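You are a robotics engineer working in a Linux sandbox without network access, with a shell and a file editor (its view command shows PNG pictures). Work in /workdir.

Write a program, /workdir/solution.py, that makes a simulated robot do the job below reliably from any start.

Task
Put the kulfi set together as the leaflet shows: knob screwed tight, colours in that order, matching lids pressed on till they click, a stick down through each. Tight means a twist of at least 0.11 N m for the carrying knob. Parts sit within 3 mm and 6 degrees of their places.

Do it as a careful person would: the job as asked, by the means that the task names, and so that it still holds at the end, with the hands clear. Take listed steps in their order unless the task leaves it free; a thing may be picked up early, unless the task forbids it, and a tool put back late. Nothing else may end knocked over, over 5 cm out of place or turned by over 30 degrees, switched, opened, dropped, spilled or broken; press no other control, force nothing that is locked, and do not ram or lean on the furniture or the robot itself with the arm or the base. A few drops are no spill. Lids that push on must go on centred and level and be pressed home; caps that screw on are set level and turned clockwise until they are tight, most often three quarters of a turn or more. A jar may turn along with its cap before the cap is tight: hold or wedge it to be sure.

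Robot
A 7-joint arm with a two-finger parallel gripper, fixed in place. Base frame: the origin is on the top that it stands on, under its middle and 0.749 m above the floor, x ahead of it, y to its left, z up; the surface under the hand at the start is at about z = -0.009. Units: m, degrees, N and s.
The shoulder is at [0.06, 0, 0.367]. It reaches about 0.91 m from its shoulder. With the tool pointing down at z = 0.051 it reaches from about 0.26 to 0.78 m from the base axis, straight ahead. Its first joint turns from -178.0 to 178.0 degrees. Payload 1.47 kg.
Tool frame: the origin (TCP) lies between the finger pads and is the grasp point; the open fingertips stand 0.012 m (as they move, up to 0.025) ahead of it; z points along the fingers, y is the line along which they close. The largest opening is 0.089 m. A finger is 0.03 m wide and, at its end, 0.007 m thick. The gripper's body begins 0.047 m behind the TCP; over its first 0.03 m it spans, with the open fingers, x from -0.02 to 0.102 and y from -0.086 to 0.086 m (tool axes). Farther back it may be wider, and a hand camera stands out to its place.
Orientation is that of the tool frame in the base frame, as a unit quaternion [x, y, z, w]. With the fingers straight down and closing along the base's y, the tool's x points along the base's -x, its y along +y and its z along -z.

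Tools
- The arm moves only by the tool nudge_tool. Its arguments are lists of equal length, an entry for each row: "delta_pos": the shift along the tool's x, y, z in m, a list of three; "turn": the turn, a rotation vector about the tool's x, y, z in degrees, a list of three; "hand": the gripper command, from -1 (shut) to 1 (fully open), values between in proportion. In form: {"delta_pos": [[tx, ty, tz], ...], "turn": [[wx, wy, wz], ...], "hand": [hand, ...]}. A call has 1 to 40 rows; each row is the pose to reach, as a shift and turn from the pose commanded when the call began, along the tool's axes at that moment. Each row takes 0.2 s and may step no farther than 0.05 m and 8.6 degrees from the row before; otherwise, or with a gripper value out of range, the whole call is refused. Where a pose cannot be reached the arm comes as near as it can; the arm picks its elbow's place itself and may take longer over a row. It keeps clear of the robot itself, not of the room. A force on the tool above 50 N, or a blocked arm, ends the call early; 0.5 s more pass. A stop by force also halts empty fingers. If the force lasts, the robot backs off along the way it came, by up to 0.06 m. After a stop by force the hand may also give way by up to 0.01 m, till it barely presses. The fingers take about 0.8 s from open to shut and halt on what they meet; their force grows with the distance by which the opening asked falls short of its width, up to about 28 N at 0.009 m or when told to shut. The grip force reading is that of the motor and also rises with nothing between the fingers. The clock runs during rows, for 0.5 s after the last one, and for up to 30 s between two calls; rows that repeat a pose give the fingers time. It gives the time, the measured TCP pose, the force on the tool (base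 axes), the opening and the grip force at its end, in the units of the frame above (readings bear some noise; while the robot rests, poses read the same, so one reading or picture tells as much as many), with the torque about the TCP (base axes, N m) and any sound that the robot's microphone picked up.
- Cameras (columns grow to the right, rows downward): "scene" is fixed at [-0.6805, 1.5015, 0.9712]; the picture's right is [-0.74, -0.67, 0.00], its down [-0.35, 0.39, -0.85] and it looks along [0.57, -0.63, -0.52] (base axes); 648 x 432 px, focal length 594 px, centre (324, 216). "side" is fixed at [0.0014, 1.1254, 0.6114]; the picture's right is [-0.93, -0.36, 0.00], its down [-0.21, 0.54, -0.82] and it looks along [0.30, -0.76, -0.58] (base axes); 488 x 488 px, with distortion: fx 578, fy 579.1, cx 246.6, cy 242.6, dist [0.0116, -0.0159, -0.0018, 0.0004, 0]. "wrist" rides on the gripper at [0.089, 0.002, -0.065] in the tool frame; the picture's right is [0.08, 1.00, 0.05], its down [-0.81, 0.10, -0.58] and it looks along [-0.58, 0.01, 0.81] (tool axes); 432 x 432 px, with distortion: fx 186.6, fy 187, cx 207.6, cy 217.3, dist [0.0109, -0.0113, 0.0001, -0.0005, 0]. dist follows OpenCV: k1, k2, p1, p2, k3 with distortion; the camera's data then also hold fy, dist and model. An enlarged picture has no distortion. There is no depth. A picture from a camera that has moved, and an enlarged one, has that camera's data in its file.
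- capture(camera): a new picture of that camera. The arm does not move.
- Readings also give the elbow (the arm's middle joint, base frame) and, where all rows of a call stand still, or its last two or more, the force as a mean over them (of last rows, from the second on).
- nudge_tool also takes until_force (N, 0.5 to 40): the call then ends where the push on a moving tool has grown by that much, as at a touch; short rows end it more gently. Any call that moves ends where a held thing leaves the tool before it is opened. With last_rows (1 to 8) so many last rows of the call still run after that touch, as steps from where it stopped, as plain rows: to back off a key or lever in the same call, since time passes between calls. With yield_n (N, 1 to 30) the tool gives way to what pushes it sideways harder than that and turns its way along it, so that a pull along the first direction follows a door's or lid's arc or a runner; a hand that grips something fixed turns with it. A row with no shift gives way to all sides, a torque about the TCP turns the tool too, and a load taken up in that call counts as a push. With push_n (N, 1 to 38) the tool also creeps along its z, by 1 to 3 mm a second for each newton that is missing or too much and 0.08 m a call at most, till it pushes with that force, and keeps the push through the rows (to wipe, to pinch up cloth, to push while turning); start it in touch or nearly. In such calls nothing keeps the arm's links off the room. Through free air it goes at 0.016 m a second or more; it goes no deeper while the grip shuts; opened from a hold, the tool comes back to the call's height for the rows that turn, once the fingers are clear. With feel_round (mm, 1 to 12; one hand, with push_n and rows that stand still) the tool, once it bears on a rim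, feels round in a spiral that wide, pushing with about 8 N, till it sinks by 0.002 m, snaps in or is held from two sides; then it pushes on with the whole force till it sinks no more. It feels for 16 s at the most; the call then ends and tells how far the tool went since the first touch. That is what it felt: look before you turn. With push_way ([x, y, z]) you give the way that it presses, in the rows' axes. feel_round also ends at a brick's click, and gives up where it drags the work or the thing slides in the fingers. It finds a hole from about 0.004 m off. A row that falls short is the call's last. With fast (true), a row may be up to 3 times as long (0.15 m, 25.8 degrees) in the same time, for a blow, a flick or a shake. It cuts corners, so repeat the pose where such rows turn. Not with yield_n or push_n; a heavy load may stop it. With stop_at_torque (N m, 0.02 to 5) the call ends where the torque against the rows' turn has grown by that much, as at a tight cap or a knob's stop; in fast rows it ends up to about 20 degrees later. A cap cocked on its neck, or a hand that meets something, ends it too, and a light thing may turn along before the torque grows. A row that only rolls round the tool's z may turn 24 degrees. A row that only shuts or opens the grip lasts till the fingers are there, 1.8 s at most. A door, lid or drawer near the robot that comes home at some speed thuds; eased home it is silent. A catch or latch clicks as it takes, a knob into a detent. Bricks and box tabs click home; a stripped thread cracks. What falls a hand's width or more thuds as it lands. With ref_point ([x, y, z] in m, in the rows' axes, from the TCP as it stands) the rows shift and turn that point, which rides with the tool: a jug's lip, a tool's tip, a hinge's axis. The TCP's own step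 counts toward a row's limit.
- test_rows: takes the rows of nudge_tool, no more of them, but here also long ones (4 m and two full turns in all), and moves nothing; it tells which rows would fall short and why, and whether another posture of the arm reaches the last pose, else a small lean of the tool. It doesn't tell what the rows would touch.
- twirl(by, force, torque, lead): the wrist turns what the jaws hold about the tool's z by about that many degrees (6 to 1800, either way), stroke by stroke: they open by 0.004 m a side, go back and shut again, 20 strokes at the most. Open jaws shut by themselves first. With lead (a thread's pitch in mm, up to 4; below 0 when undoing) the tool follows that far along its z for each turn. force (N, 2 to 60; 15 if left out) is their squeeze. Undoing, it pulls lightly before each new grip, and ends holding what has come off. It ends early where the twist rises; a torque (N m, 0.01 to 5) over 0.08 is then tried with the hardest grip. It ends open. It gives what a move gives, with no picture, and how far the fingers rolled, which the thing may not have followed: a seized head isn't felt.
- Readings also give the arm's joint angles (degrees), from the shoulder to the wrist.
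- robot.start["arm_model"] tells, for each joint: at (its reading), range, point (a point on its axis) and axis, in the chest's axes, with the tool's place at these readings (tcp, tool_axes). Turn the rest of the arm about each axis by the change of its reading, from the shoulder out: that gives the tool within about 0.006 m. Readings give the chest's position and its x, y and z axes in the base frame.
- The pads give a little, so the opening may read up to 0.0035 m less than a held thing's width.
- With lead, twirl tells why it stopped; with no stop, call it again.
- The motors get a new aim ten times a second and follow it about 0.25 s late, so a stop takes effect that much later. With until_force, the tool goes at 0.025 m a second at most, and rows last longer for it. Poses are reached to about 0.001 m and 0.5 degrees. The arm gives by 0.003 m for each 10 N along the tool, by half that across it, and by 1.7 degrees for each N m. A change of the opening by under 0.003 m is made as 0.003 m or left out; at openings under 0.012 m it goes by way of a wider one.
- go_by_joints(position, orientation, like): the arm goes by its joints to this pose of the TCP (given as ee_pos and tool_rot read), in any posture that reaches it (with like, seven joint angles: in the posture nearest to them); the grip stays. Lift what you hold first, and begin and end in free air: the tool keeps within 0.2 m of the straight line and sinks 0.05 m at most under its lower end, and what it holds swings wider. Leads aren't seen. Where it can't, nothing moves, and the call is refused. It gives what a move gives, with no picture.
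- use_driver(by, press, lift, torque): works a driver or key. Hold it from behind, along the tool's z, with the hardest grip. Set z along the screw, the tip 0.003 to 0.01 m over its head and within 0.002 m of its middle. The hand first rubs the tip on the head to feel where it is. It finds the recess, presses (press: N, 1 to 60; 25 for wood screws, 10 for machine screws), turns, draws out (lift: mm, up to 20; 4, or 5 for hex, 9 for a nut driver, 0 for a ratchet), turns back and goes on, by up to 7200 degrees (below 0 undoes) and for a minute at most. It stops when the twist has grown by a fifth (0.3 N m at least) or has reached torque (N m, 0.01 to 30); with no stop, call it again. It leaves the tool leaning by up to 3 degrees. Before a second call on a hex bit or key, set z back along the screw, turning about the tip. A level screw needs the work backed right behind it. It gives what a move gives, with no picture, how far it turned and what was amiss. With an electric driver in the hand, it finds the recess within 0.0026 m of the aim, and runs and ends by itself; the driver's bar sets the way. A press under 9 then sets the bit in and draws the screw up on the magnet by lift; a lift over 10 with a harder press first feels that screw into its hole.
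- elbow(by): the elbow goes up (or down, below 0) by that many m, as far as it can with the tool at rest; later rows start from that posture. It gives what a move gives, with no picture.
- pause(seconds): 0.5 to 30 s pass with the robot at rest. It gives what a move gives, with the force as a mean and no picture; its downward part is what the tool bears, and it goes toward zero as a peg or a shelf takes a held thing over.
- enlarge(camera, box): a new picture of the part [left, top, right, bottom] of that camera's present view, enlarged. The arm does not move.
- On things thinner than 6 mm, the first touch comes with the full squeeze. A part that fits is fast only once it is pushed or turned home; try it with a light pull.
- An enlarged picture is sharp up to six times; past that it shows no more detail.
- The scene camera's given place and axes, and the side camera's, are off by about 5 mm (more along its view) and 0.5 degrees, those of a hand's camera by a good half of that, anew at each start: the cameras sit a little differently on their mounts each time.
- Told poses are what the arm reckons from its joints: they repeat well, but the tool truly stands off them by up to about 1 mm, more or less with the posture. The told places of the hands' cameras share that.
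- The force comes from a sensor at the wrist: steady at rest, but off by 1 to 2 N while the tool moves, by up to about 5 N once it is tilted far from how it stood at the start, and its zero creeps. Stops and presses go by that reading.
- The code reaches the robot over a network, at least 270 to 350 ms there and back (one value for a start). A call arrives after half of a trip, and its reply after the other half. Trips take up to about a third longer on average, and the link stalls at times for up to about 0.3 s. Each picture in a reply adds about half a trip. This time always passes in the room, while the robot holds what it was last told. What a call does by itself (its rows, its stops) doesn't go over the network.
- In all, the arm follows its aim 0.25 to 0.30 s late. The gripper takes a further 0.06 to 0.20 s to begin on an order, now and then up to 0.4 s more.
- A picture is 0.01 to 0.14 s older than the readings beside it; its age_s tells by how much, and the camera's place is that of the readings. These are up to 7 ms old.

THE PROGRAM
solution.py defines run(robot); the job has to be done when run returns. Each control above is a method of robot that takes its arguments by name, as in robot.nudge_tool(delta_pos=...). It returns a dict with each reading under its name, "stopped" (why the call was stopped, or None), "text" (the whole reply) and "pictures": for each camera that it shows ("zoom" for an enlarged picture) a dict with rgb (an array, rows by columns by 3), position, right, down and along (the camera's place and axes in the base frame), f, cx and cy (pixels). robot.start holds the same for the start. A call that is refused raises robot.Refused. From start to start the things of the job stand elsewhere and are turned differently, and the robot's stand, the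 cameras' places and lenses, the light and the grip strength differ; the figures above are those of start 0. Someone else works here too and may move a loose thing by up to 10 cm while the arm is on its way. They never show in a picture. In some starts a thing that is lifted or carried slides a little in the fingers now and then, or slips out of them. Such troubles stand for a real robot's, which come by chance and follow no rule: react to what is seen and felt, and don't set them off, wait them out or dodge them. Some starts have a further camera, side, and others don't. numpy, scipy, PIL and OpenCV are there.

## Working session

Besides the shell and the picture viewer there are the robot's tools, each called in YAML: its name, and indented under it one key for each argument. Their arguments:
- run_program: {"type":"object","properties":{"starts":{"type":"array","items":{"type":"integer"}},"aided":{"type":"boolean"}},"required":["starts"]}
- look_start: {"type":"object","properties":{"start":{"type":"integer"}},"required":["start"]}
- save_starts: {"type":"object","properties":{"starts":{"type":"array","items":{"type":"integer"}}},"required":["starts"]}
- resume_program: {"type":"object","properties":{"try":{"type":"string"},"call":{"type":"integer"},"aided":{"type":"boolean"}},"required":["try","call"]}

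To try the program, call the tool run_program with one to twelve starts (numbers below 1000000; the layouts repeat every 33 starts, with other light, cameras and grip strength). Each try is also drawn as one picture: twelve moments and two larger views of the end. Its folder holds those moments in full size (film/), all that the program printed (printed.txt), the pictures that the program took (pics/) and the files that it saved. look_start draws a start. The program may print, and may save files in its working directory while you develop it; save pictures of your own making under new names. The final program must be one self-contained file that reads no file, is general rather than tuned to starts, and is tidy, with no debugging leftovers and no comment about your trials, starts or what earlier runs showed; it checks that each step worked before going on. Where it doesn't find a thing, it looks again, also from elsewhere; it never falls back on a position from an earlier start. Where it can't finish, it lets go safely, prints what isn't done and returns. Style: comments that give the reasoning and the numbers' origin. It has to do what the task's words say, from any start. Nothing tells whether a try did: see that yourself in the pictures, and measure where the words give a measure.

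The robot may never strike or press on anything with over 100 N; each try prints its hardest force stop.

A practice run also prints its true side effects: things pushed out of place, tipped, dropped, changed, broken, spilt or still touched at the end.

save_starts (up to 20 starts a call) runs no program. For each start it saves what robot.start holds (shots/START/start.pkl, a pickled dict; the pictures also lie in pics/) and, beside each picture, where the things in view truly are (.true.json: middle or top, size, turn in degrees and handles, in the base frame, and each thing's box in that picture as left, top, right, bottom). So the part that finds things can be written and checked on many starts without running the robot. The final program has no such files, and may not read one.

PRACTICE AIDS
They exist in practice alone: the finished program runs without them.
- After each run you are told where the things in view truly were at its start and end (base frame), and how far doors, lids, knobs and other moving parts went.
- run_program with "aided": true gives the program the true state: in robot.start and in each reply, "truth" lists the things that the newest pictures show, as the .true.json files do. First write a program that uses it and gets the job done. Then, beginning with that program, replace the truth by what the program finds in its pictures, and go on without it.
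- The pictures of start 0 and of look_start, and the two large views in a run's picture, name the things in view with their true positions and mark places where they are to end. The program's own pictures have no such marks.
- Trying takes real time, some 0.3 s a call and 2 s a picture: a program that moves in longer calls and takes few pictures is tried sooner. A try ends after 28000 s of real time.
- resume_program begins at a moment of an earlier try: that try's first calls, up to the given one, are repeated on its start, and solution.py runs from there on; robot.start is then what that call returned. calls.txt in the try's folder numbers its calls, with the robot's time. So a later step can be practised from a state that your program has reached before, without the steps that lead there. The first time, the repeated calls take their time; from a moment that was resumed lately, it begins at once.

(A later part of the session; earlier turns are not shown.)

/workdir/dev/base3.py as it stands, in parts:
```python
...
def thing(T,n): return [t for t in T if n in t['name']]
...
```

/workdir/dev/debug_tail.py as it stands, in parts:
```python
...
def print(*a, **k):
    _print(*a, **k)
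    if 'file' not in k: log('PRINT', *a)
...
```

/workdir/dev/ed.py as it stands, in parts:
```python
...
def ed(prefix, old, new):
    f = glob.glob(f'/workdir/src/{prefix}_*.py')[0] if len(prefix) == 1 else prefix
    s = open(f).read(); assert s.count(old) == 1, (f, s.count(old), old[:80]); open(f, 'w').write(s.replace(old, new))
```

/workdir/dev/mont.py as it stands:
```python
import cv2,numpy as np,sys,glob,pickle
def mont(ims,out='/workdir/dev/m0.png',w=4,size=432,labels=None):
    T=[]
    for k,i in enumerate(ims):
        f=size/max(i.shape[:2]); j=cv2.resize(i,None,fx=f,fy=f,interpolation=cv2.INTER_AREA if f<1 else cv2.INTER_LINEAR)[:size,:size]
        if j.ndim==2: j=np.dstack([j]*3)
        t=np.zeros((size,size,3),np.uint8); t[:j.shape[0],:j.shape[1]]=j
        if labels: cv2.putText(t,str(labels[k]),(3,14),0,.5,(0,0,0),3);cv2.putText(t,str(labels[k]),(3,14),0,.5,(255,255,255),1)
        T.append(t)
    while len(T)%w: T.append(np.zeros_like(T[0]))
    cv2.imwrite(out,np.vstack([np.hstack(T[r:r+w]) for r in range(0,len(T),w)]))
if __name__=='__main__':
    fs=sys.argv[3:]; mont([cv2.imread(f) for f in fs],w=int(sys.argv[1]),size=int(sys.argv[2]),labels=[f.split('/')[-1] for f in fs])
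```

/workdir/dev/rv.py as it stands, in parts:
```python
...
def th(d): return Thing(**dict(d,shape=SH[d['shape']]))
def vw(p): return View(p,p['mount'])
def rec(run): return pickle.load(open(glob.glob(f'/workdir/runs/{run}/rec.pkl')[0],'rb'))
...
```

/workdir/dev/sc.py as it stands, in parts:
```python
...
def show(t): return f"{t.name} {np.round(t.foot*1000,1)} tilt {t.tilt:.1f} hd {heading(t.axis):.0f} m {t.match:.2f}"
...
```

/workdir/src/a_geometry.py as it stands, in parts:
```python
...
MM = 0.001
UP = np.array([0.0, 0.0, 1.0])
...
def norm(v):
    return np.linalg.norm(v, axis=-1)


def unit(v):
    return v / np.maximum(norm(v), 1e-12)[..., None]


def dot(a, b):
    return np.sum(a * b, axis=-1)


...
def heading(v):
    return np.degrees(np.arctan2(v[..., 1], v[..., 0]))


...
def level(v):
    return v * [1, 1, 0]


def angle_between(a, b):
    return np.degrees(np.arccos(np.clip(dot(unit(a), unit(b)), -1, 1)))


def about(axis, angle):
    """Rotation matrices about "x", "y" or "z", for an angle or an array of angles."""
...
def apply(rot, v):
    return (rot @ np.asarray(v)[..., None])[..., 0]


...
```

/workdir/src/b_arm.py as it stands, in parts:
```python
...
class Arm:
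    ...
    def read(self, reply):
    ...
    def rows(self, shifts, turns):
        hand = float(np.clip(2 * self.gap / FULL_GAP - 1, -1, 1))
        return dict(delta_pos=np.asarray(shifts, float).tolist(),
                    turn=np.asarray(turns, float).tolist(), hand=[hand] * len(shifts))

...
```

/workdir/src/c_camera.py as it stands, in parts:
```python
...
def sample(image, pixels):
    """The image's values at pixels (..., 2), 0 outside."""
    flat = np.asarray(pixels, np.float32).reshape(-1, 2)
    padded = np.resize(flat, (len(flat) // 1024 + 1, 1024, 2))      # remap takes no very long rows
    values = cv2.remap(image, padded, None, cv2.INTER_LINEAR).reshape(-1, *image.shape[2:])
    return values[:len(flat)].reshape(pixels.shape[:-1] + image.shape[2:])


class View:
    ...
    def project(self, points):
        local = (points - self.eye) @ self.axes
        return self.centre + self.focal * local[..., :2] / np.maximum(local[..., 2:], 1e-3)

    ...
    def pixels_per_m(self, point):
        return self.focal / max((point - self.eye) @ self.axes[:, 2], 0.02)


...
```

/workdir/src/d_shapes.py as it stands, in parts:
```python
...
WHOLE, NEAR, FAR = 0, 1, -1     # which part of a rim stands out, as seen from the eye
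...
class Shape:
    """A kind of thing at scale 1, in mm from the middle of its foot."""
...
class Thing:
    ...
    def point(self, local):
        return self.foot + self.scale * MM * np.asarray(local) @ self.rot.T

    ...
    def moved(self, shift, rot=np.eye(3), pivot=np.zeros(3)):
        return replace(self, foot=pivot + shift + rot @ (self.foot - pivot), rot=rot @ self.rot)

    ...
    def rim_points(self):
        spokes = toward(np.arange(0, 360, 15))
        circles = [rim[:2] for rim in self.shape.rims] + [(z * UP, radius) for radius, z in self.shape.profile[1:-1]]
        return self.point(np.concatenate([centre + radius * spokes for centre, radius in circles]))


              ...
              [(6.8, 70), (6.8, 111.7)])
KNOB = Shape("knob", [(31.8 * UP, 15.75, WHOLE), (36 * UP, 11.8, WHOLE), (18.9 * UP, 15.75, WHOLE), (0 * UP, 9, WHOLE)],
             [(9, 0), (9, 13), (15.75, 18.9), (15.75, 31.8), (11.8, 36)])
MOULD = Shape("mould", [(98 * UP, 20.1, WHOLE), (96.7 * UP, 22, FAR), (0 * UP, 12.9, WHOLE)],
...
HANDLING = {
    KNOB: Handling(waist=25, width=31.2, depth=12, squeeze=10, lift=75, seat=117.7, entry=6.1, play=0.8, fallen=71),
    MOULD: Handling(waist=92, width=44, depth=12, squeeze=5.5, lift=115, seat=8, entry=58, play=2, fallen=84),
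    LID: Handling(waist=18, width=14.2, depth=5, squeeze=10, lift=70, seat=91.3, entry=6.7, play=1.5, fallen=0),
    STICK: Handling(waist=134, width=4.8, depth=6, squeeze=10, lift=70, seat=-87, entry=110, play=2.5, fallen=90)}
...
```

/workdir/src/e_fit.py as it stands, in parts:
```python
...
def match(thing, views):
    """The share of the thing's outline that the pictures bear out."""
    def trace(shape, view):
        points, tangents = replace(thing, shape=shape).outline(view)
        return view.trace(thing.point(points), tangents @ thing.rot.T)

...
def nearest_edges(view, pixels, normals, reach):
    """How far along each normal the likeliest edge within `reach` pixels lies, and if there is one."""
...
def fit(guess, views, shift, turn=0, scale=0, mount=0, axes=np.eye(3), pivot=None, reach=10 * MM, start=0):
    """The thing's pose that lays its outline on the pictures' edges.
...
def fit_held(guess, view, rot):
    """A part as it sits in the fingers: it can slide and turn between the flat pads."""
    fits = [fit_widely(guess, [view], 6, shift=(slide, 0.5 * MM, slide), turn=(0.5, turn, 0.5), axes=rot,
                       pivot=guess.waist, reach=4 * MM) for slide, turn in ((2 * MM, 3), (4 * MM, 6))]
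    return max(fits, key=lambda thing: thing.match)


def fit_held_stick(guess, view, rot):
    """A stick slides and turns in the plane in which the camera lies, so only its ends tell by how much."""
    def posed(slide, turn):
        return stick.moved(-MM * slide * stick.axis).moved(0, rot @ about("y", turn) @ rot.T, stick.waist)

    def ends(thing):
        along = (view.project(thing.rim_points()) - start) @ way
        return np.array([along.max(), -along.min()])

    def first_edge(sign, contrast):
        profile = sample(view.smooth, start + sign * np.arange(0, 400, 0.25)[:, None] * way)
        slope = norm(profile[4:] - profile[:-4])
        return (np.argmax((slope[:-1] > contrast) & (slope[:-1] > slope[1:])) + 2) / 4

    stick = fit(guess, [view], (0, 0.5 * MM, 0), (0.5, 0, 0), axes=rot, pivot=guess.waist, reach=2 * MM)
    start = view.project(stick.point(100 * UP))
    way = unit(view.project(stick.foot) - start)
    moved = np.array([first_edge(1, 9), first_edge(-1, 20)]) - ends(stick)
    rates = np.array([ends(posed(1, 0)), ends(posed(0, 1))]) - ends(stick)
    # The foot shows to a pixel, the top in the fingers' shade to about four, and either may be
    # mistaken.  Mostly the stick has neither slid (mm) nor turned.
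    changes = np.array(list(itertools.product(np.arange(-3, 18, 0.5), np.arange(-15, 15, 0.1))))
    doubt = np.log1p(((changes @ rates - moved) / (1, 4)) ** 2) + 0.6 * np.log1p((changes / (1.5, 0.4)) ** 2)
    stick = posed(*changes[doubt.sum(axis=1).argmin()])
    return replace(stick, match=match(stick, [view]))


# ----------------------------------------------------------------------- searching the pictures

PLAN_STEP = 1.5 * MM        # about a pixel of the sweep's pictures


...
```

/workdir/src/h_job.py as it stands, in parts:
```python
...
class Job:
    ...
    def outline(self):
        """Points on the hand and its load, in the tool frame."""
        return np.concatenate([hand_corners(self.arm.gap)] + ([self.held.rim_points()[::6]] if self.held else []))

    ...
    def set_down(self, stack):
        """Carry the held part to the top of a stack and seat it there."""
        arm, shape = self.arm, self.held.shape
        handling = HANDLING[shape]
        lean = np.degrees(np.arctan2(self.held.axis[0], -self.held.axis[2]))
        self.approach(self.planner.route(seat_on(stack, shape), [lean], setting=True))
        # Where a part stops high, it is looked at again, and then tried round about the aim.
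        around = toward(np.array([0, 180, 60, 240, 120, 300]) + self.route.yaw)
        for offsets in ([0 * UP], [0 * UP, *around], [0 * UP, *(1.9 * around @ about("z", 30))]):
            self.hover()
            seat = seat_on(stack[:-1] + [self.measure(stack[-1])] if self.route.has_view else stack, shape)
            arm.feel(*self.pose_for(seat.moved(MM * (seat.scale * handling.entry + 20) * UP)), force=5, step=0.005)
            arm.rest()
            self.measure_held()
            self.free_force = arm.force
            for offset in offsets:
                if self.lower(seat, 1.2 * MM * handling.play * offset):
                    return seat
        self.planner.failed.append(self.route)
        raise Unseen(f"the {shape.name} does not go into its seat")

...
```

```bash
cd /workdir/dev; cat ld.py rv.py sc.py s2.py ed.py; python3 rv.py 029_start168 91 93 95 103 105 4
```

```text
import pickle,sys,numpy as np,cv2,time,glob
sys.path.insert(0,'/workdir/dev')
from mont import mont
np.set_printoptions(precision=4,suppress=True,linewidth=200)
def src(*names):
    return '\n\n'.join(open(f).read() for f in sorted(glob.glob('/workdir/src/*.py')) if not names or f.split('/')[-1][0] in names[0])
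def data(k,run='019'): return pickle.load(open(f'/workdir/runs/{run}_start{k}/data.pkl','rb'))
KS=[33,36,40,45,48,52,53,61]
"""rv.py run ids... : overlays of recorded fits"""
from ld import *
exec(src())
SH={s.name:s for s in list(globals().values()) if isinstance(s,Shape)}
def th(d): return Thing(**dict(d,shape=SH[d['shape']]))
def vw(p): return View(p,p['mount'])
def rec(run): return pickle.load(open(glob.glob(f'/workdir/runs/{run}/rec.pkl')[0],'rb'))
def draw(v,things,z=2,col=(255,0,0)):
    im=cv2.resize(v.rgb[...,::-1],None,fx=z,fy=z)
    for t in things:
        P,_=t.outline(v)
        for u in v.project(t.point(P)):
            if abs(u).max()<1e4: cv2.circle(im,tuple(np.round((u+.5)*z-.5).astype(int)),1,col,-1)
    return im
if __name__=='__main__':
    R=rec(sys.argv[1]); ims=[]
    for k in sys.argv[2:]:
        r=R[int(k)]; ims.append(draw(vw(r['view']),[th(r['seen'])]))
    mont(ims,w=min(len(ims),3),size=600)
from rv import *
def scene(r):
    S=Scene.__new__(Scene); fix=lambda t: replace(t,sunk=BARE if t.sunk<0 else t.sunk)
    S.stacks=[[fix(th(t)) for t in k] for k in r['stacks']]; S.white=r['white']; S.leaflet=fix(th(r['leaflet']))
    S.scale=S.stand.scale; S.table=S.stand.foot[2]; S.loose=[]; S.block=None; S.step_colours=list(HUES)
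    return S,[vw(p) for p in r['views']]
def show(t): return f"{t.name} {np.round(t.foot*1000,1)} tilt {t.tilt:.1f} hd {heading(t.axis):.0f} m {t.match:.2f}"
class A: joints=np.array([30,0,0,110,0,70,0.])
def desc(P,x,t): return f"| r {norm(level(x.grip-SHOULDER)):.2f} y {wrap(x.yaw-heading(x.grip-SHOULDER)):.0f} f{family(x.joints)} room {P.room(x.grip,x.rot,t)*1000:.0f}"
from sc import *
np.set_printoptions(precision=1)
D=pickle.load(open('held.pkl','rb'))
for slide,turn in ((0,0),(6,0),(12,0),(0,3),(0,-3),(5,5),(5,-8)):
    E=[]
    for d in D:
        if d['n'] or (d['run'],d['k']) in (('023_start118',61),('023_start118',69)): continue
        v=vw(d['view']); s=th(d['guess']); rot=d['rot']
        if angle_between(s.axis,-rot[:,2])>35: continue
        g=s.moved(0,rot@about('y',-turn)@rot.T,s.waist); g=g.moved(slide*MM*g.axis)
        r=fit_held_stick(g,v,rot); e=(r.foot-s.foot)*1000
        E.append([e@np.cross(s.axis,rot[:,1]),e@rot[:,1],e@s.axis,angle_between(r.axis,s.axis),r.match])
        if (abs(E[-1][0])>2 or E[-1][3]>1.5) and slide==turn==0: print('   ',d['run'],d['k'],np.array(E[-1]))
    E=np.array(E); print(slide,turn,len(E),'median',np.median(E,0),'p5',np.percentile(E,5,0),'p95',np.percentile(E,95,0),'bad',(abs(E[:,0])>2.5).sum())
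import glob
def ed(prefix, old, new):
    f = glob.glob(f'/workdir/src/{prefix}_*.py')[0] if len(prefix) == 1 else prefix
    s = open(f).read(); assert s.count(old) == 1, (f, s.count(old), old[:80]); open(f, 'w').write(s.replace(old, new))
```

View /workdir/dev/m0.png

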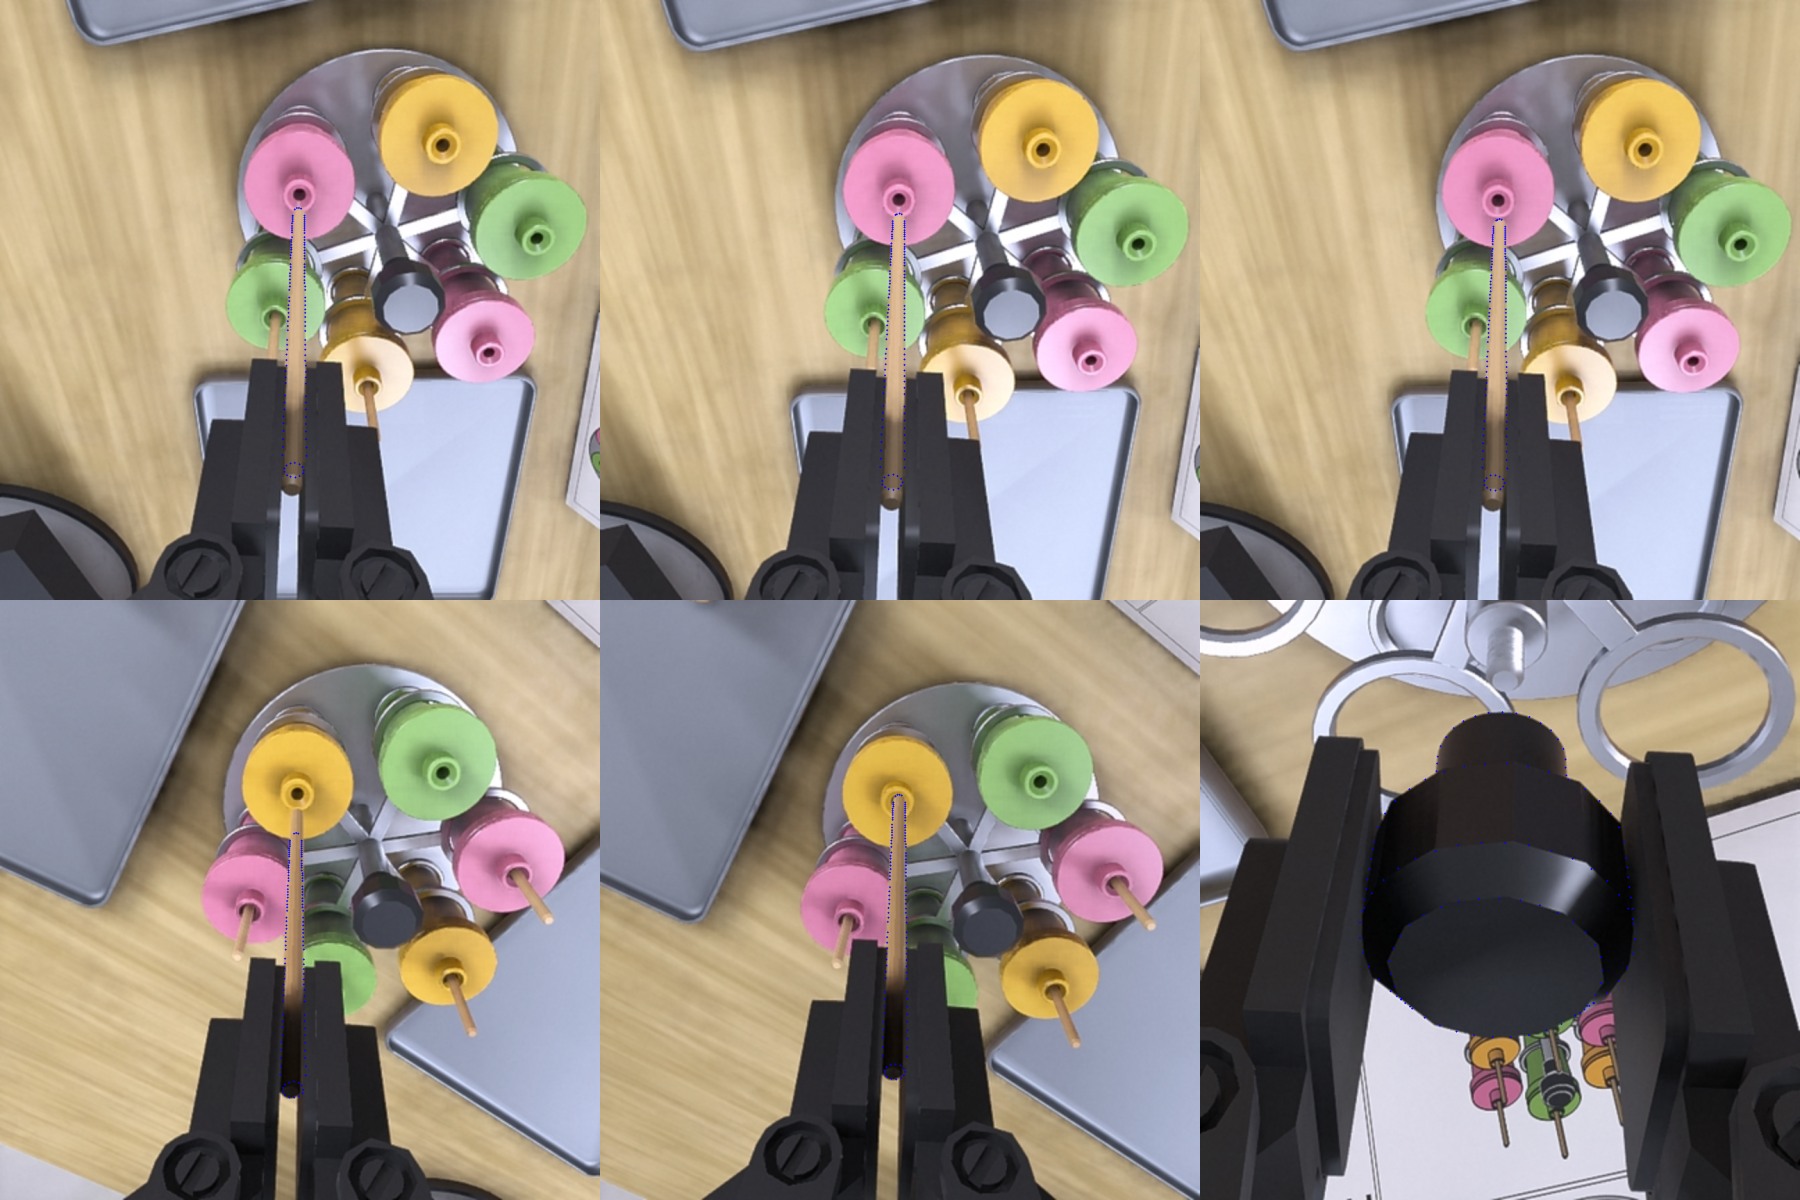

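```bash
cd /workdir/dev; cat > s3.py <<'P'
from sc import *
D=[d for d in pickle.load(open('held.pkl','rb')) if not d['n'] and (d['run'],d['k']) not in (('023_start118',61),('023_start118',69)) and not d['run'].startswith('029')]
for f in sorted(glob.glob('/workdir/runs/029*')):
    run=f.split('/')[-1]; R=rec(run); last=None
    for k,r in enumerate(R):
        if r['who']=='heldstick' and R[k-2]['who']!='heldstick': D.append(dict(r,run=run,k=k,n=0))
D=[d for d in D if angle_between(th(d['guess']).axis,-d['rot'][:,2])<35]
pickle.dump(D,open('held2.pkl','wb'))
print(len(D),[ (d['run'][:3]) for d in D].count('029'))
ims=[]
for d in D:
    v=vw(d['view']); s=th(d['guess']); rot=d['rot']
    s=fit(s,[v],(0,0.5*MM,0),(0.5,0,0),axes=rot,pivot=s.waist,reach=2*MM)
    z=np.concatenate([np.linspace(-70,100,340),np.linspace(100,160,200)]); y=np.linspace(-7,7,29)
    P=s.point(z[:,None,None]*UP)+y[:,None]*MM*rot[:,1]
    im=sample(v.rgb,v.project(P))[...,::-1].copy(); im[140,:5]=(0,0,255); im[340+170,:5]=(0,0,255); im[:,-1]=255
    ims.append(im)
ims+=[0*ims[0]]*(-len(ims)%2); n=len(ims)//2
cv2.imwrite('m0.png',np.vstack([np.hstack(ims[:n]),np.hstack(ims[n:])]))
P
python3 s3.py
```

```text
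109 36
```

View /workdir/dev/m0.png

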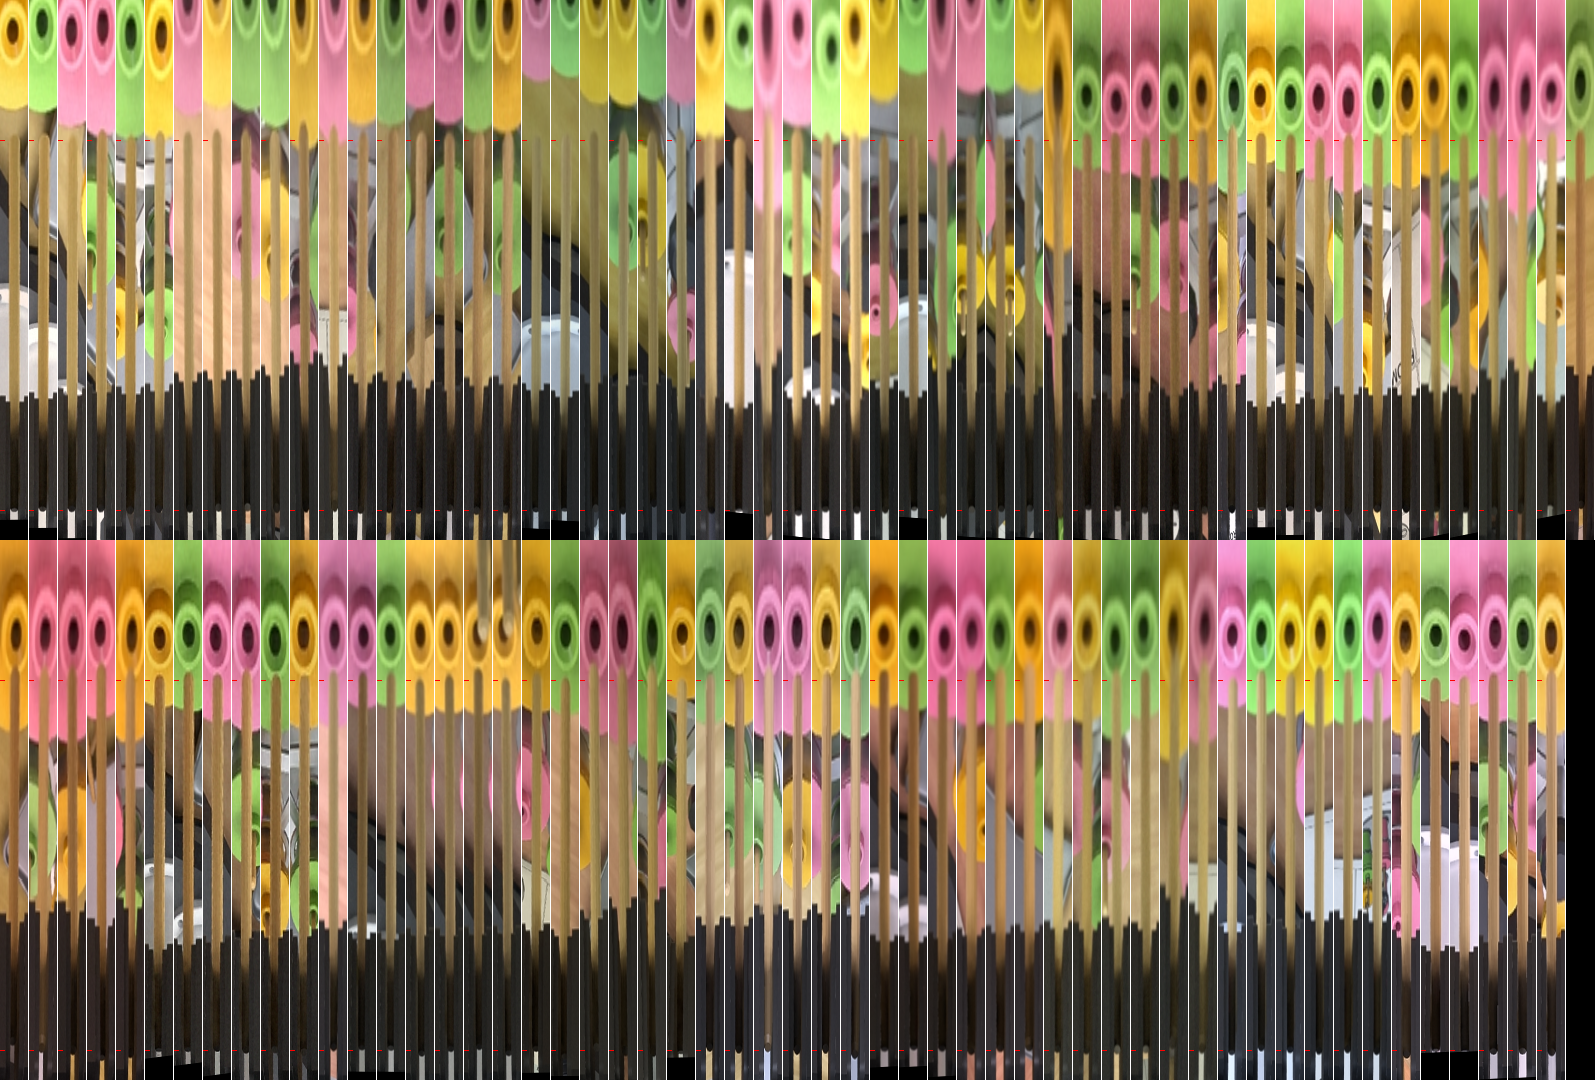

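```bash
cd /workdir/dev; cat > s4.py <<'P'
from sc import *
np.set_printoptions(precision=1)
D=pickle.load(open('held2.pkl','rb'))
T=[]
for d in D[37:]:
    v=vw(d['view']); s=th(d['guess']); rot=d['rot']
    s=fit(s,[v],(0,0.5*MM,0),(0.5,0,0),axes=rot,pivot=s.waist,reach=2*MM)
    start=v.project(s.point(100*UP)); way=unit(v.project(s.foot)-start)
    al=(v.project(s.rim_points())-start)@way; row=[]
    for sign,end in ((1,al.max()),(-1,-al.min())):
        t=np.arange(0,400,.25); p=sample(v.smooth,start+sign*t[:,None]*way)
        for q,b in ((p,4),(p,12),(200*unit(p+10),12)):
            sl=norm(q[b:]-q[:-b]); tt=t[b//2:-b//2]
            m=6 if sign>0 else 9
            row+=[sl[tt<end-m].max(),sl[abs(tt-end)<m].max()]
    T.append(row)
T=np.array(T)
for k,n in enumerate(['foot rgb1','foot rgb3','foot chroma3','top rgb1','top rgb3','top chroma']):
    print(n,'inside',np.sort(T[:,2*k])[-8:],'end',np.sort(T[:,2*k+1])[:10])
P
python3 s4.py
```

```text
foot rgb1 inside [4.9 5.  5.1 5.2 5.5 5.7 7.3 9.4] end [15.9 16.2 17.2 20.  22.9 23.9 24.9 25.  26.  26.1]
foot rgb3 inside [ 9.5  9.8 11.2 11.4 11.5 12.4 14.2 17.4] end [40.5 45.8 48.3 50.2 54.5 55.9 58.1 58.4 58.6 59.6]
foot chroma3 inside [ 4.2  4.4  4.6  5.5  5.6  7.6 10.7 11.9] end [16.1 16.2 16.4 18.2 18.5 19.4 19.7 20.9 20.9 21.8]
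top rgb1 inside [14.5 16.7 17.5 18.2 25.6 36.7 37.4 52.1] end [ 4.9  7.   8.4  9.7 12.  13.1 15.2 18.5 21.8 27.6]
top rgb3 inside [ 38.4  40.7  40.8  41.2  59.8  91.6  91.8 106.5] end [10.1 14.4 19.6 19.8 29.  29.3 29.9 39.1 51.2 57.7]
top chroma inside [23.5 23.9 24.1 24.5 27.  28.1 30.4 30.8] end [ 5.8  6.9  9.5 10.3 11.6 12.5 12.5 12.9 14.7 14.8]
```

```bash
cd /workdir/dev; python3 - <<'P'
from ed import ed
s=open('/workdir/src/e_fit.py').read()
a=s.index('def fit_held_stick'); b=s.index('# ----------------------------------------------------------------------- searching')
s=s[:a]+'''def fit_held_stick(guess, view, rot):
    """A stick slides and turns in the plane in which the camera lies, so only its ends tell by how much."""
    def posed(slide, turn):
        return stick.moved(-MM * slide * stick.axis).moved(0, rot @ about("y", turn) @ rot.T, stick.waist)

    def ends(thing):
        along = (view.project(thing.rim_points()) - start) @ way
        return np.array([along.max(), -along.min()])

    def edges(sign, contrast):
        """How many pixels down or up the stick its colour changes by this much within three pixels."""
        steps = np.arange(0, 400, 0.25)
        profile = sample(view.smooth, start + sign * steps[:, None] * way)
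        slope = norm(profile[12:] - profile[:-12])
        return np.append(steps[7:-7][slope[1:-1] > np.maximum(contrast, np.maximum(slope[:-2], slope[2:]))], np.inf)

    stick = fit(guess, [view], (0, 0.5 * MM, 0), (0.5, 0, 0), axes=rot, pivot=guess.waist, reach=2 * MM)
    start = view.project(stick.point(100 * UP))
    way = unit(view.project(stick.foot) - start)
    changes = np.array(list(itertools.product(np.arange(-3, 18, 0.5), np.arange(-15, 15, 0.1))))
    feet, tops = (ends(stick) + changes @ (np.array([ends(posed(1, 0)), ends(posed(0, 1))]) - ends(stick))).T
    # The foot is the first edge, to a pixel.  The top, in the fingers' shade, is any edge to about four
    # pixels, or does not show.  Mostly the stick has neither slid (mm) nor turned.
    doubt = np.log1p(np.minimum(abs(feet - edges(1, 28)[0]), 50) ** 2)
    doubt += np.log1p(np.minimum(abs(tops[:, None] - edges(-1, 45)).min(axis=1) / 4, 4) ** 2)
    doubt += 0.6 * np.log1p((changes / (1.5, 0.4)) ** 2).sum(axis=1)
    stick = posed(*changes[doubt.argmin()])
    return replace(stick, match=match(stick, [view]))


'''+s[b:]
open('/workdir/src/e_fit.py','w').write(s)
P
sed -i "s/D=pickle.load(open('held.pkl','rb'))/D=pickle.load(open('held2.pkl','rb'))[37:]/" s2.py; python3 s2.py
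cat > k1.py <<'P'
from sc import *
np.set_printoptions(precision=2)
K=[]
for f in sorted(glob.glob('/workdir/runs/029*')+glob.glob('/workdir/runs/025*')):
    R=rec(f.split('/')[-1]); kn=[r for r in R if r['who']!='stock' and r['guess']['shape']=='knob']
    i=[k for k,r in enumerate(kn) if 'held' in r['who']][0]
    rc,st,hd=kn[i-2],kn[i-1],kn[i]
    part=th(st['guess']); g=th(hd['guess'])
    T=part.rot@g.rot.T; p=dict(hd['view'])
    p['position']=part.foot+T@(p['position']-g.foot)
    for k in ('right','down','along'): p[k]=T@p[k]
    V=[vw(rc['view']),vw(st['view']),vw(p)]
    r=fit(part,V,3*MM,0.3,0.03,pivot=part.middle,reach=3*MM)
    rot=about('z',heading(st['rot'][:,0]))
    print(f[-12:],(r.foot-part.foot)@rot*1000,'scale %.3f'%(r.scale/part.scale),[round(match(r,[v]),2) for v in V],'held fit',(th(hd['seen']).foot-g.foot)@about('z',heading(hd['rot'][:,0]))*1000, 'lean %.0f'%angle_between(st['rot'][:,2],-UP))
P
python3 k1.py
```

```text
    025_start135 267 [2.  0.2 1.5 0.9 0.7]
    029_start177 108 [2.1 0.9 0.  0.9 0.5]
0 0 72 median [-0.   0.   0.   0.3  0.6] p5 [-1.2 -0.9 -1.   0.   0.5] p95 [0.9 0.9 1.  0.8 0.7] bad 0
6 0 72 median [0.4 0.  1.  0.5 0.6] p5 [-0.7 -0.9 -0.5  0.1  0.5] p95 [3.4 1.  7.  1.5 0.7] bad 9
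12 0 72 median [1.1 0.1 3.5 0.7 0.6] p5 [-0.4 -0.8  0.   0.1  0.5] p95 [ 5.7  1.1 12.6  2.5  0.7] bad 29
0 3 72 median [-0.2  0.  -0.2  0.4  0.6] p5 [-1.6 -0.9 -1.   0.1  0.5] p95 [1.4 0.9 0.7 0.7 0.7] bad 0
0 -3 72 median [-0.   0.   0.   0.4  0.6] p5 [-1.2 -0.9 -0.7  0.1  0.5] p95 [1.3 1.2 1.  0.9 0.8] bad 1
5 5 72 median [0.9 0.  2.  0.6 0.6] p5 [-1.  -1.  -0.5  0.1  0.4] p95 [3.8 1.2 8.  1.5 0.7] bad 17
5 -8 72 median [ 1.5 -0.   3.2  1.2  0.6] p5 [-1.2 -1.8 -1.   0.2  0.3] p95 [3.9 1.6 7.7 2.2 0.7] bad 27
025_start100 [ 0.06 -0.13  0.47] scale 0.997 [np.float64(0.74), np.float64(0.68), np.float64(0.59)] held fit [-0.41 -0.19  0.05] lean 5
025_start102 [ 0.36 -0.16  0.74] scale 0.994 [np.float64(0.86), np.float64(0.77), np.float64(0.59)] held fit [-0.26 -0.42 -0.02] lean 0
025_start107 [0.21 0.03 0.45] scale 0.998 [np.float64(0.77), np.float64(0.69), np.float64(0.33)] held fit [-0.22 -0.73  0.16] lean 5
025_start132 [-0.35 -0.27  0.12] scale 1.000 [np.float64(0.72), np.float64(0.67), np.float64(0.61)] held fit [-0.56 -0.4  -0.03] lean 5
025_start135 [ 0.41 -0.03  1.08] scale 0.990 [np.float64(0.85), np.float64(0.77), np.float64(0.66)] held fit [-0.8  -0.15 -0.33] lean 0
025_start140 [ 0.56 -0.1   1.33] scale 0.992 [np.float64(0.74), np.float64(0.67), np.float64(0.59)] held fit [-0.32 -0.06  0.51] lean 5
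025_start144 [ 0.3  -0.24  0.31] scale 0.999 [np.float64(0.67), np.float64(0.69), np.float64(0.46)] held fit [-0.12 -0.63  0.17] lean 5
025_start151 [1.07 0.04 0.57] scale 0.992 [np.float64(0.56), np.float64(0.56), np.float64(0.68)] held fit [ 0.2  -0.01  0.23] lean 30
029_start165 [-2.8   0.21 -4.03] scale 1.029 [np.float64(0.69), np.float64(0.65), np.float64(0.24)] held fit [-2.18  0.13 -3.25] lean 5
029_start168 [ 0.53 -0.09  0.85] scale 0.990 [np.float64(0.85), np.float64(0.74), np.float64(0.62)] held fit [-0.66 -0.23 -0.49] lean 0
029_start173 [0.35 0.24 0.64] scale 0.999 [np.float64(0.7), np.float64(0.7), np.float64(0.49)] held fit [0.17 0.43 0.53] lean 5
029_start177 [ 1.62 -0.21  2.55] scale 0.984 [np.float64(0.68), np.float64(0.68), np.float64(0.3)] held fit [-0.59 -0.53  0.64] lean 5
029_start184 [ 2.25 -0.02  1.69] scale 0.985 [np.float64(0.64), np.float64(0.6), np.float64(0.66)] held fit [ 0.23 -0.05  0.73] lean 25
029_start185 [1.59 0.14 2.15] scale 0.987 [np.float64(0.77), np.float64(0.77), np.float64(0.61)] held fit [-0.01  0.15  0.97] lean 15
```

```bash
cd /workdir/dev; for n in 2 3; do sed "s/edges(-1, 45))/edges(-1, 45)[:$n])/" -i ../src/e_fit.py; sed "s/edges(-1, 45)\[:.\]/edges(-1, 45)[:$n]/" -i ../src/e_fit.py; python3 s2.py | awk '{print $1,$2,$NF}' | tr '\n' ';'; echo; done
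cat > k2.py <<'P'
from sc import *
from scipy.optimize import least_squares
np.set_printoptions(precision=2)
K=[]
for f in sorted(glob.glob('/workdir/runs/029*')+glob.glob('/workdir/runs/025*')):
    if f.endswith(('165','177','107')): continue
    R=rec(f.split('/')[-1]); kn=[r for r in R if r['who']!='stock' and r['guess']['shape']=='knob']
    i=[k for k,r in enumerate(kn) if 'held' in r['who']][0]
    rc,st,hd=kn[i-2],kn[i-1],kn[i]
    part=th(st['guess']); g=th(hd['guess'])
    T=part.rot@g.rot.T; p=dict(hd['view'])
    p['position']=part.foot+T@(p['position']-g.foot)
    for k in ('right','down','along'): p[k]=T@p[k]
    K.append((part,[vw(rc['view']),vw(st['view']),vw(p)],st['rot']))
def shape(x):
    r1,z1,r2,z2,z3,r4=x
    return Shape('knob',[(z1*UP,r1,WHOLE),(z2*UP,r2,WHOLE),(z3*UP,r1,WHOLE),(0*UP,r4,WHOLE)],[(r4,0),(r4,13),(r1,z3),(r1,z1),(r2,z2)])
x=np.array([15.75,31.8,11.8,36,18.9,9])
for it in range(4):
    S=shape(x); HANDLING[S]=HANDLING[KNOB]; rows=[];rhs=[]; B=[]
    for n,(part,V,rot) in enumerate(K):
        r=fit(replace(part,shape=S),V,3*MM,0,pivot=part.middle,reach=3*MM)
        h=fit_held(r,V[2],rot); B.append((h.foot-r.foot)@about('z',heading(rot[:,0]))*1000)
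        for iv,v in enumerate(V):
            P,T=r.outline(v); px,nm=v.trace(r.point(P),T@r.rot.T); ppm=v.pixels_per_m(r.middle)*MM
            off,ok=nearest_edges(v,px,nm,max(2,0.7*ppm)); ok&=abs(T[:,2])<.01
            rad=unit(level(P)); z=P[:,2]; is_=lambda h:(abs(z-h)<.01)[:,None]
            dP=[rad*(is_(x[1])|is_(x[4])),UP*is_(x[1]),rad*is_(x[3]),UP*is_(x[3]),UP*is_(x[4]),rad*is_(0)]+[0*P+e for e in np.eye(3)]+[0*P+rot[:,1]*(iv==2)]
            J=np.array([dot(v.project(r.point(P+.01*d))-px,nm)*100 for d in dP]).T
            A=np.zeros((len(P),6+4*len(K))); A[:,:6]=J[:,:6]; A[:,6+4*n:10+4*n]=J[:,6:]
            rows.append(A[ok]/ppm); rhs.append(off[ok]/ppm)
    d=np.linalg.lstsq(np.vstack(rows),np.concatenate(rhs),rcond=None)[0]
    print(x,'held bias',np.mean(B,0),np.std(B,0)); x=x+d[:6]
P
python3 k2.py
```

```text
025_start135 267 0.7];029_start177 108 0.5];0 0 0;6 0 6;12 0 22;0 3 0;0 -3 1;5 5 13;5 -8 24;
025_start135 267 0.7];029_start177 108 0.5];0 0 0;6 0 9;12 0 24;0 3 0;0 -3 1;5 5 17;5 -8 27;
[15.75 31.8  11.8  36.   18.9   9.  ] held bias [-0.49 -0.14 -0.23] [0.28 0.19 0.19]
[15.62 31.57 11.79 35.74 18.61  8.92] held bias [-0.21 -0.12 -0.15] [0.28 0.18 0.15]
[15.62 31.6  11.78 35.78 18.64  8.89] held bias [-0.19 -0.12 -0.14] [0.28 0.18 0.16]
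[15.62 31.6  11.78 35.78 18.63  8.89] held bias [-0.2  -0.12 -0.15] [0.29 0.18 0.16]
```

```bash
cd /workdir/dev; python3 - <<'P'
from ed import ed
s=open('/workdir/src/e_fit.py').read()
a=s.index('def fit_held_stick'); b=s.index('# ----------------------------------------------------------------------- searching')
s=s[:a]+'''def fit_held_stick(guess, view, rot):
    """A stick slides and turns in the plane in which the camera lies, so only its ends tell by how much."""
    def misses(way, contrast, count):
        """How many pixels each pose puts the end from the first `count` edges that lie this way."""
        steps = np.arange(0, 400, 0.25)
        profile = sample(view.smooth, start + steps[:, None] * way)
        slope = norm(profile[12:] - profile[:-12])      # over three pixels
        edges = steps[7:-7][slope[1:-1] > np.maximum(contrast, np.maximum(slope[:-2], slope[2:]))][:count]
        end = max(stick.rim_points(), key=lambda point: view.project(point) @ way)
        shows = (view.project(feet + turned @ (end - stick.foot)) - start) @ way
        return abs(shows[:, None] - edges).min(axis=1, initial=50)

    stick = fit(guess, [view], (0, 0.5 * MM, 0), (0.5, 0, 0), axes=rot, pivot=guess.waist, reach=2 * MM)
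    slides, turns = np.reshape(np.meshgrid(np.arange(-3, 18, 0.5), np.arange(-15, 15, 0.1)), (2, -1))
    turned = rot @ about("y", turns) @ rot.T
    feet = stick.waist + apply(turned, stick.point(-slides[:, None] * UP) - stick.waist)
    start = view.project(stick.point(100 * UP))
    down = unit(view.project(stick.foot) - start)
    # The foot shows to a pixel.  The top, in the fingers' shade, shows to about four or not at all, and
    # its lit chamfer may come first.  Mostly the stick has neither slid (mm) nor turned.
    doubt = np.log1p(misses(down, 28, 1) ** 2) + np.log1p(np.minimum(misses(-down, 45, 2) / 4, 5) ** 2)
    best = np.argmin(doubt + 0.6 * np.log1p((slides / 1.5) ** 2) + 0.6 * np.log1p((turns / 0.4) ** 2))
    stick = replace(stick, foot=feet[best], rot=turned[best] @ stick.rot)
    return replace(stick, match=match(stick, [view]))


'''+s[b:]
open('/workdir/src/e_fit.py','w').write(s)
ed('d','''[(31.8 * UP, 15.75, WHOLE), (36 * UP, 11.8, WHOLE), (18.9 * UP, 15.75, WHOLE), (0 * UP, 9, WHOLE)],
             [(9, 0), (9, 13), (15.75, 18.9), (15.75, 31.8), (11.8, 36)])''','''[(31.6 * UP, 15.6, WHOLE), (35.8 * UP, 11.75, WHOLE), (18.6 * UP, 15.6, WHOLE), (0 * UP, 8.9, WHOLE)],
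             [(8.9, 0), (8.9, 13), (15.6, 18.6), (15.6, 31.6), (11.75, 35.8)])''')
ed('h','[0, 180, 60, 240, 120, 300]','[180, 0, 120, 300, 240, 60]')
P
python3 s2.py
```

```text
    025_start135 267 [2.  0.2 1.5 0.9 0.7]
    029_start177 108 [2.1 0.9 0.  0.9 0.5]
0 0 72 median [-0.   0.   0.   0.3  0.6] p5 [-1.3 -0.9 -1.   0.   0.5] p95 [0.9 0.9 1.  0.8 0.7] bad 0
6 0 72 median [0.2 0.  0.6 0.4 0.6] p5 [-0.8 -0.9 -1.3  0.1  0.5] p95 [3.2 1.1 7.5 1.4 0.7] bad 7
12 0 72 median [0.5 0.1 0.9 0.5 0.6] p5 [-0.6 -0.8 -1.3  0.1  0.5] p95 [ 5.4  1.1 12.6  2.4  0.7] bad 23
0 3 72 median [-0.2  0.  -0.2  0.4  0.6] p5 [-1.6 -0.9 -1.2  0.1  0.5] p95 [1.3 0.9 0.8 0.7 0.7] bad 0
0 -3 72 median [-0.1  0.   0.   0.4  0.6] p5 [-1.4 -0.9 -1.2  0.1  0.5] p95 [1.2 1.2 1.1 0.9 0.8] bad 1
5 5 72 median [0.4 0.  1.7 0.6 0.6] p5 [-1.3 -1.  -0.4  0.1  0.4] p95 [3.8 1.2 7.8 1.5 0.7] bad 13
5 -8 72 median [ 0.4 -0.   1.2  1.   0.6] p5 [-1.4 -1.8 -1.4  0.2  0.3] p95 [3.5 1.6 7.8 2.  0.7] bad 16
```

```bash
cd /workdir/dev; cat v9.py; cat probe_tail.py | head -50; grep -E "take_stock|\* stick|look_round" ../runs/025_start132/log.txt | cut -c1-120 | tail -40
```

```text
from sc import *
ims=[]
for run,shape in (('023_start102',KNOB),('023_start100',MOULD),('023_start118',STICK)):
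    R=[r for r in rec(run) if r['who']=='stock']
    for r in (R[1:3] or R):
        t=time.time(); S,V=scene(r); S.take_stock(V); print(run,S.missing(shape),round(time.time()-t))
        F=list(S.strays(shape,V)); print('  ',round(time.time()-t),[show(p) for p in F if not any(map(p.same,S.things))])
        new=[p for p in F if not any(map(p.same,S.things))]
        S.admit(F,S.missing(shape)); print('   stacks',[len(k) for k in S.stacks])
        for p in new[:1]:
            v=clearest(V,p.middle)[0]; im=draw(v,[p],z=4); c=(v.project(p.middle)*4).astype(int); im=cv2.copyMakeBorder(im,250,250,250,250,0); ims.append(im[c[1]:c[1]+500,c[0]:c[0]+500])
        J=Job.__new__(Job); J.scene=S; P=J.planner=Planner(S,A)
        if shape is KNOB:
            seat=seat_on(S.stacks[0],KNOB); part,a=J.choose(seat); b=P.route(seat,[a.lean],True); print('   lean',a.lean,'tilt',angle_between(a.rot[:,2],-UP),desc(P,a,part),desc(P,b,seat),a.joints.round(),b.joints.round())
mont(ims,w=3,size=500)


def run(robot):
    np.set_printoptions(precision=1, suppress=True, linewidth=200)
    arm = Arm(robot); arm.gap = 0
    def look():
        r = robot.capture(camera="wrist")
        t = min([t for t in r['truth'] if 'stick' in t['name']], key=lambda t: norm(np.array(t['centre']) - arm.pos), default={})
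        print(arm.pos * 1000, arm.force, arm.opening, t.get('centre'), t.get('tilt'), robot.pause(seconds=0.5)['gripper_force'])
    home = arm.aim
    for k in range(4):
        try: arm.move(home + 0.07 * UP, step=0.012, still=2)
        except Setback as e: print(e)
        look()
        if arm.opening < 0.002: arm.set_gap(0.015)
        arm.feel(home, step=0.005); arm.set_gap(0.015); arm.set_gap(0); look()
[64 87s] take_stock #0
[569 1047s] take_stock #90
[569 1047s] look_round [2, 2, 3, 3, 3, 3, 3]
[659 1205s] take_stock #98
[659 1205s] look_round [2, 3, 3, 3, 3, 3, 3]
      * stick [395.1 654.9  -0.3] tilt 2.4 m 0.72
      * stick [361.3 652.3  -0.3] tilt 3.1 m 0.65
      * stick [395.9 609.3  -0.4] tilt 2.0 m 0.71
      * stick [361.3 606.8  -0.3] tilt 3.9 m 0.56
      * stick [392.3 699.4  -0.3] tilt 4.0 m 0.69
      * stick [359.  698.2  -0.4] tilt 2.3 m 0.73
[925 1715s] take_stock #149
[925 1715s] look_round [2, 4, 4, 3, 3, 3, 4]
      * stick [392.5 698.7  -1.4] tilt 3.8 m 0.68
      * stick [359.5 698.   -1.5] tilt 1.9 m 0.74
[1107 2054s] take_stock #177
[1107 2054s] look_round [2, 4, 4, 3, 3, 3, 4]
      * stick [392.2 698.7  -0.9] tilt 4.0 m 0.66
      * stick [359.2 697.   -1.1] tilt 0.1 m 0.73
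      * stick [623.9  40.5  -4.1] tilt 91.2 m 0.86
[1162 2166s] take_stock #179
[1162 2166s] look_round [2, 4, 4, 3, 3, 3, 4]
      * stick [392.7 700.2  -1.4] tilt 4.2 m 0.73
      * stick [358.9 698.3  -1.3] tilt 2.4 m 0.78
      * stick [626.4  41.5  -6.5] tilt 90.2 m 0.88
[1217 2280s] take_stock #181
[1217 2280s] look_round [2, 4, 4, 3, 3, 3, 4]
      * stick [392.2 698.7  -0.8] tilt 3.9 m 0.60
      * stick [624.2  40.5  -2.9] tilt 91.8 m 0.87
[1303 2465s] take_stock #189
[1303 2465s] look_round [2, 4, 4, 3, 3, 4, 4]
      * stick [486.5 -21.1  -6.1] tilt 89.7 m 0.83
```

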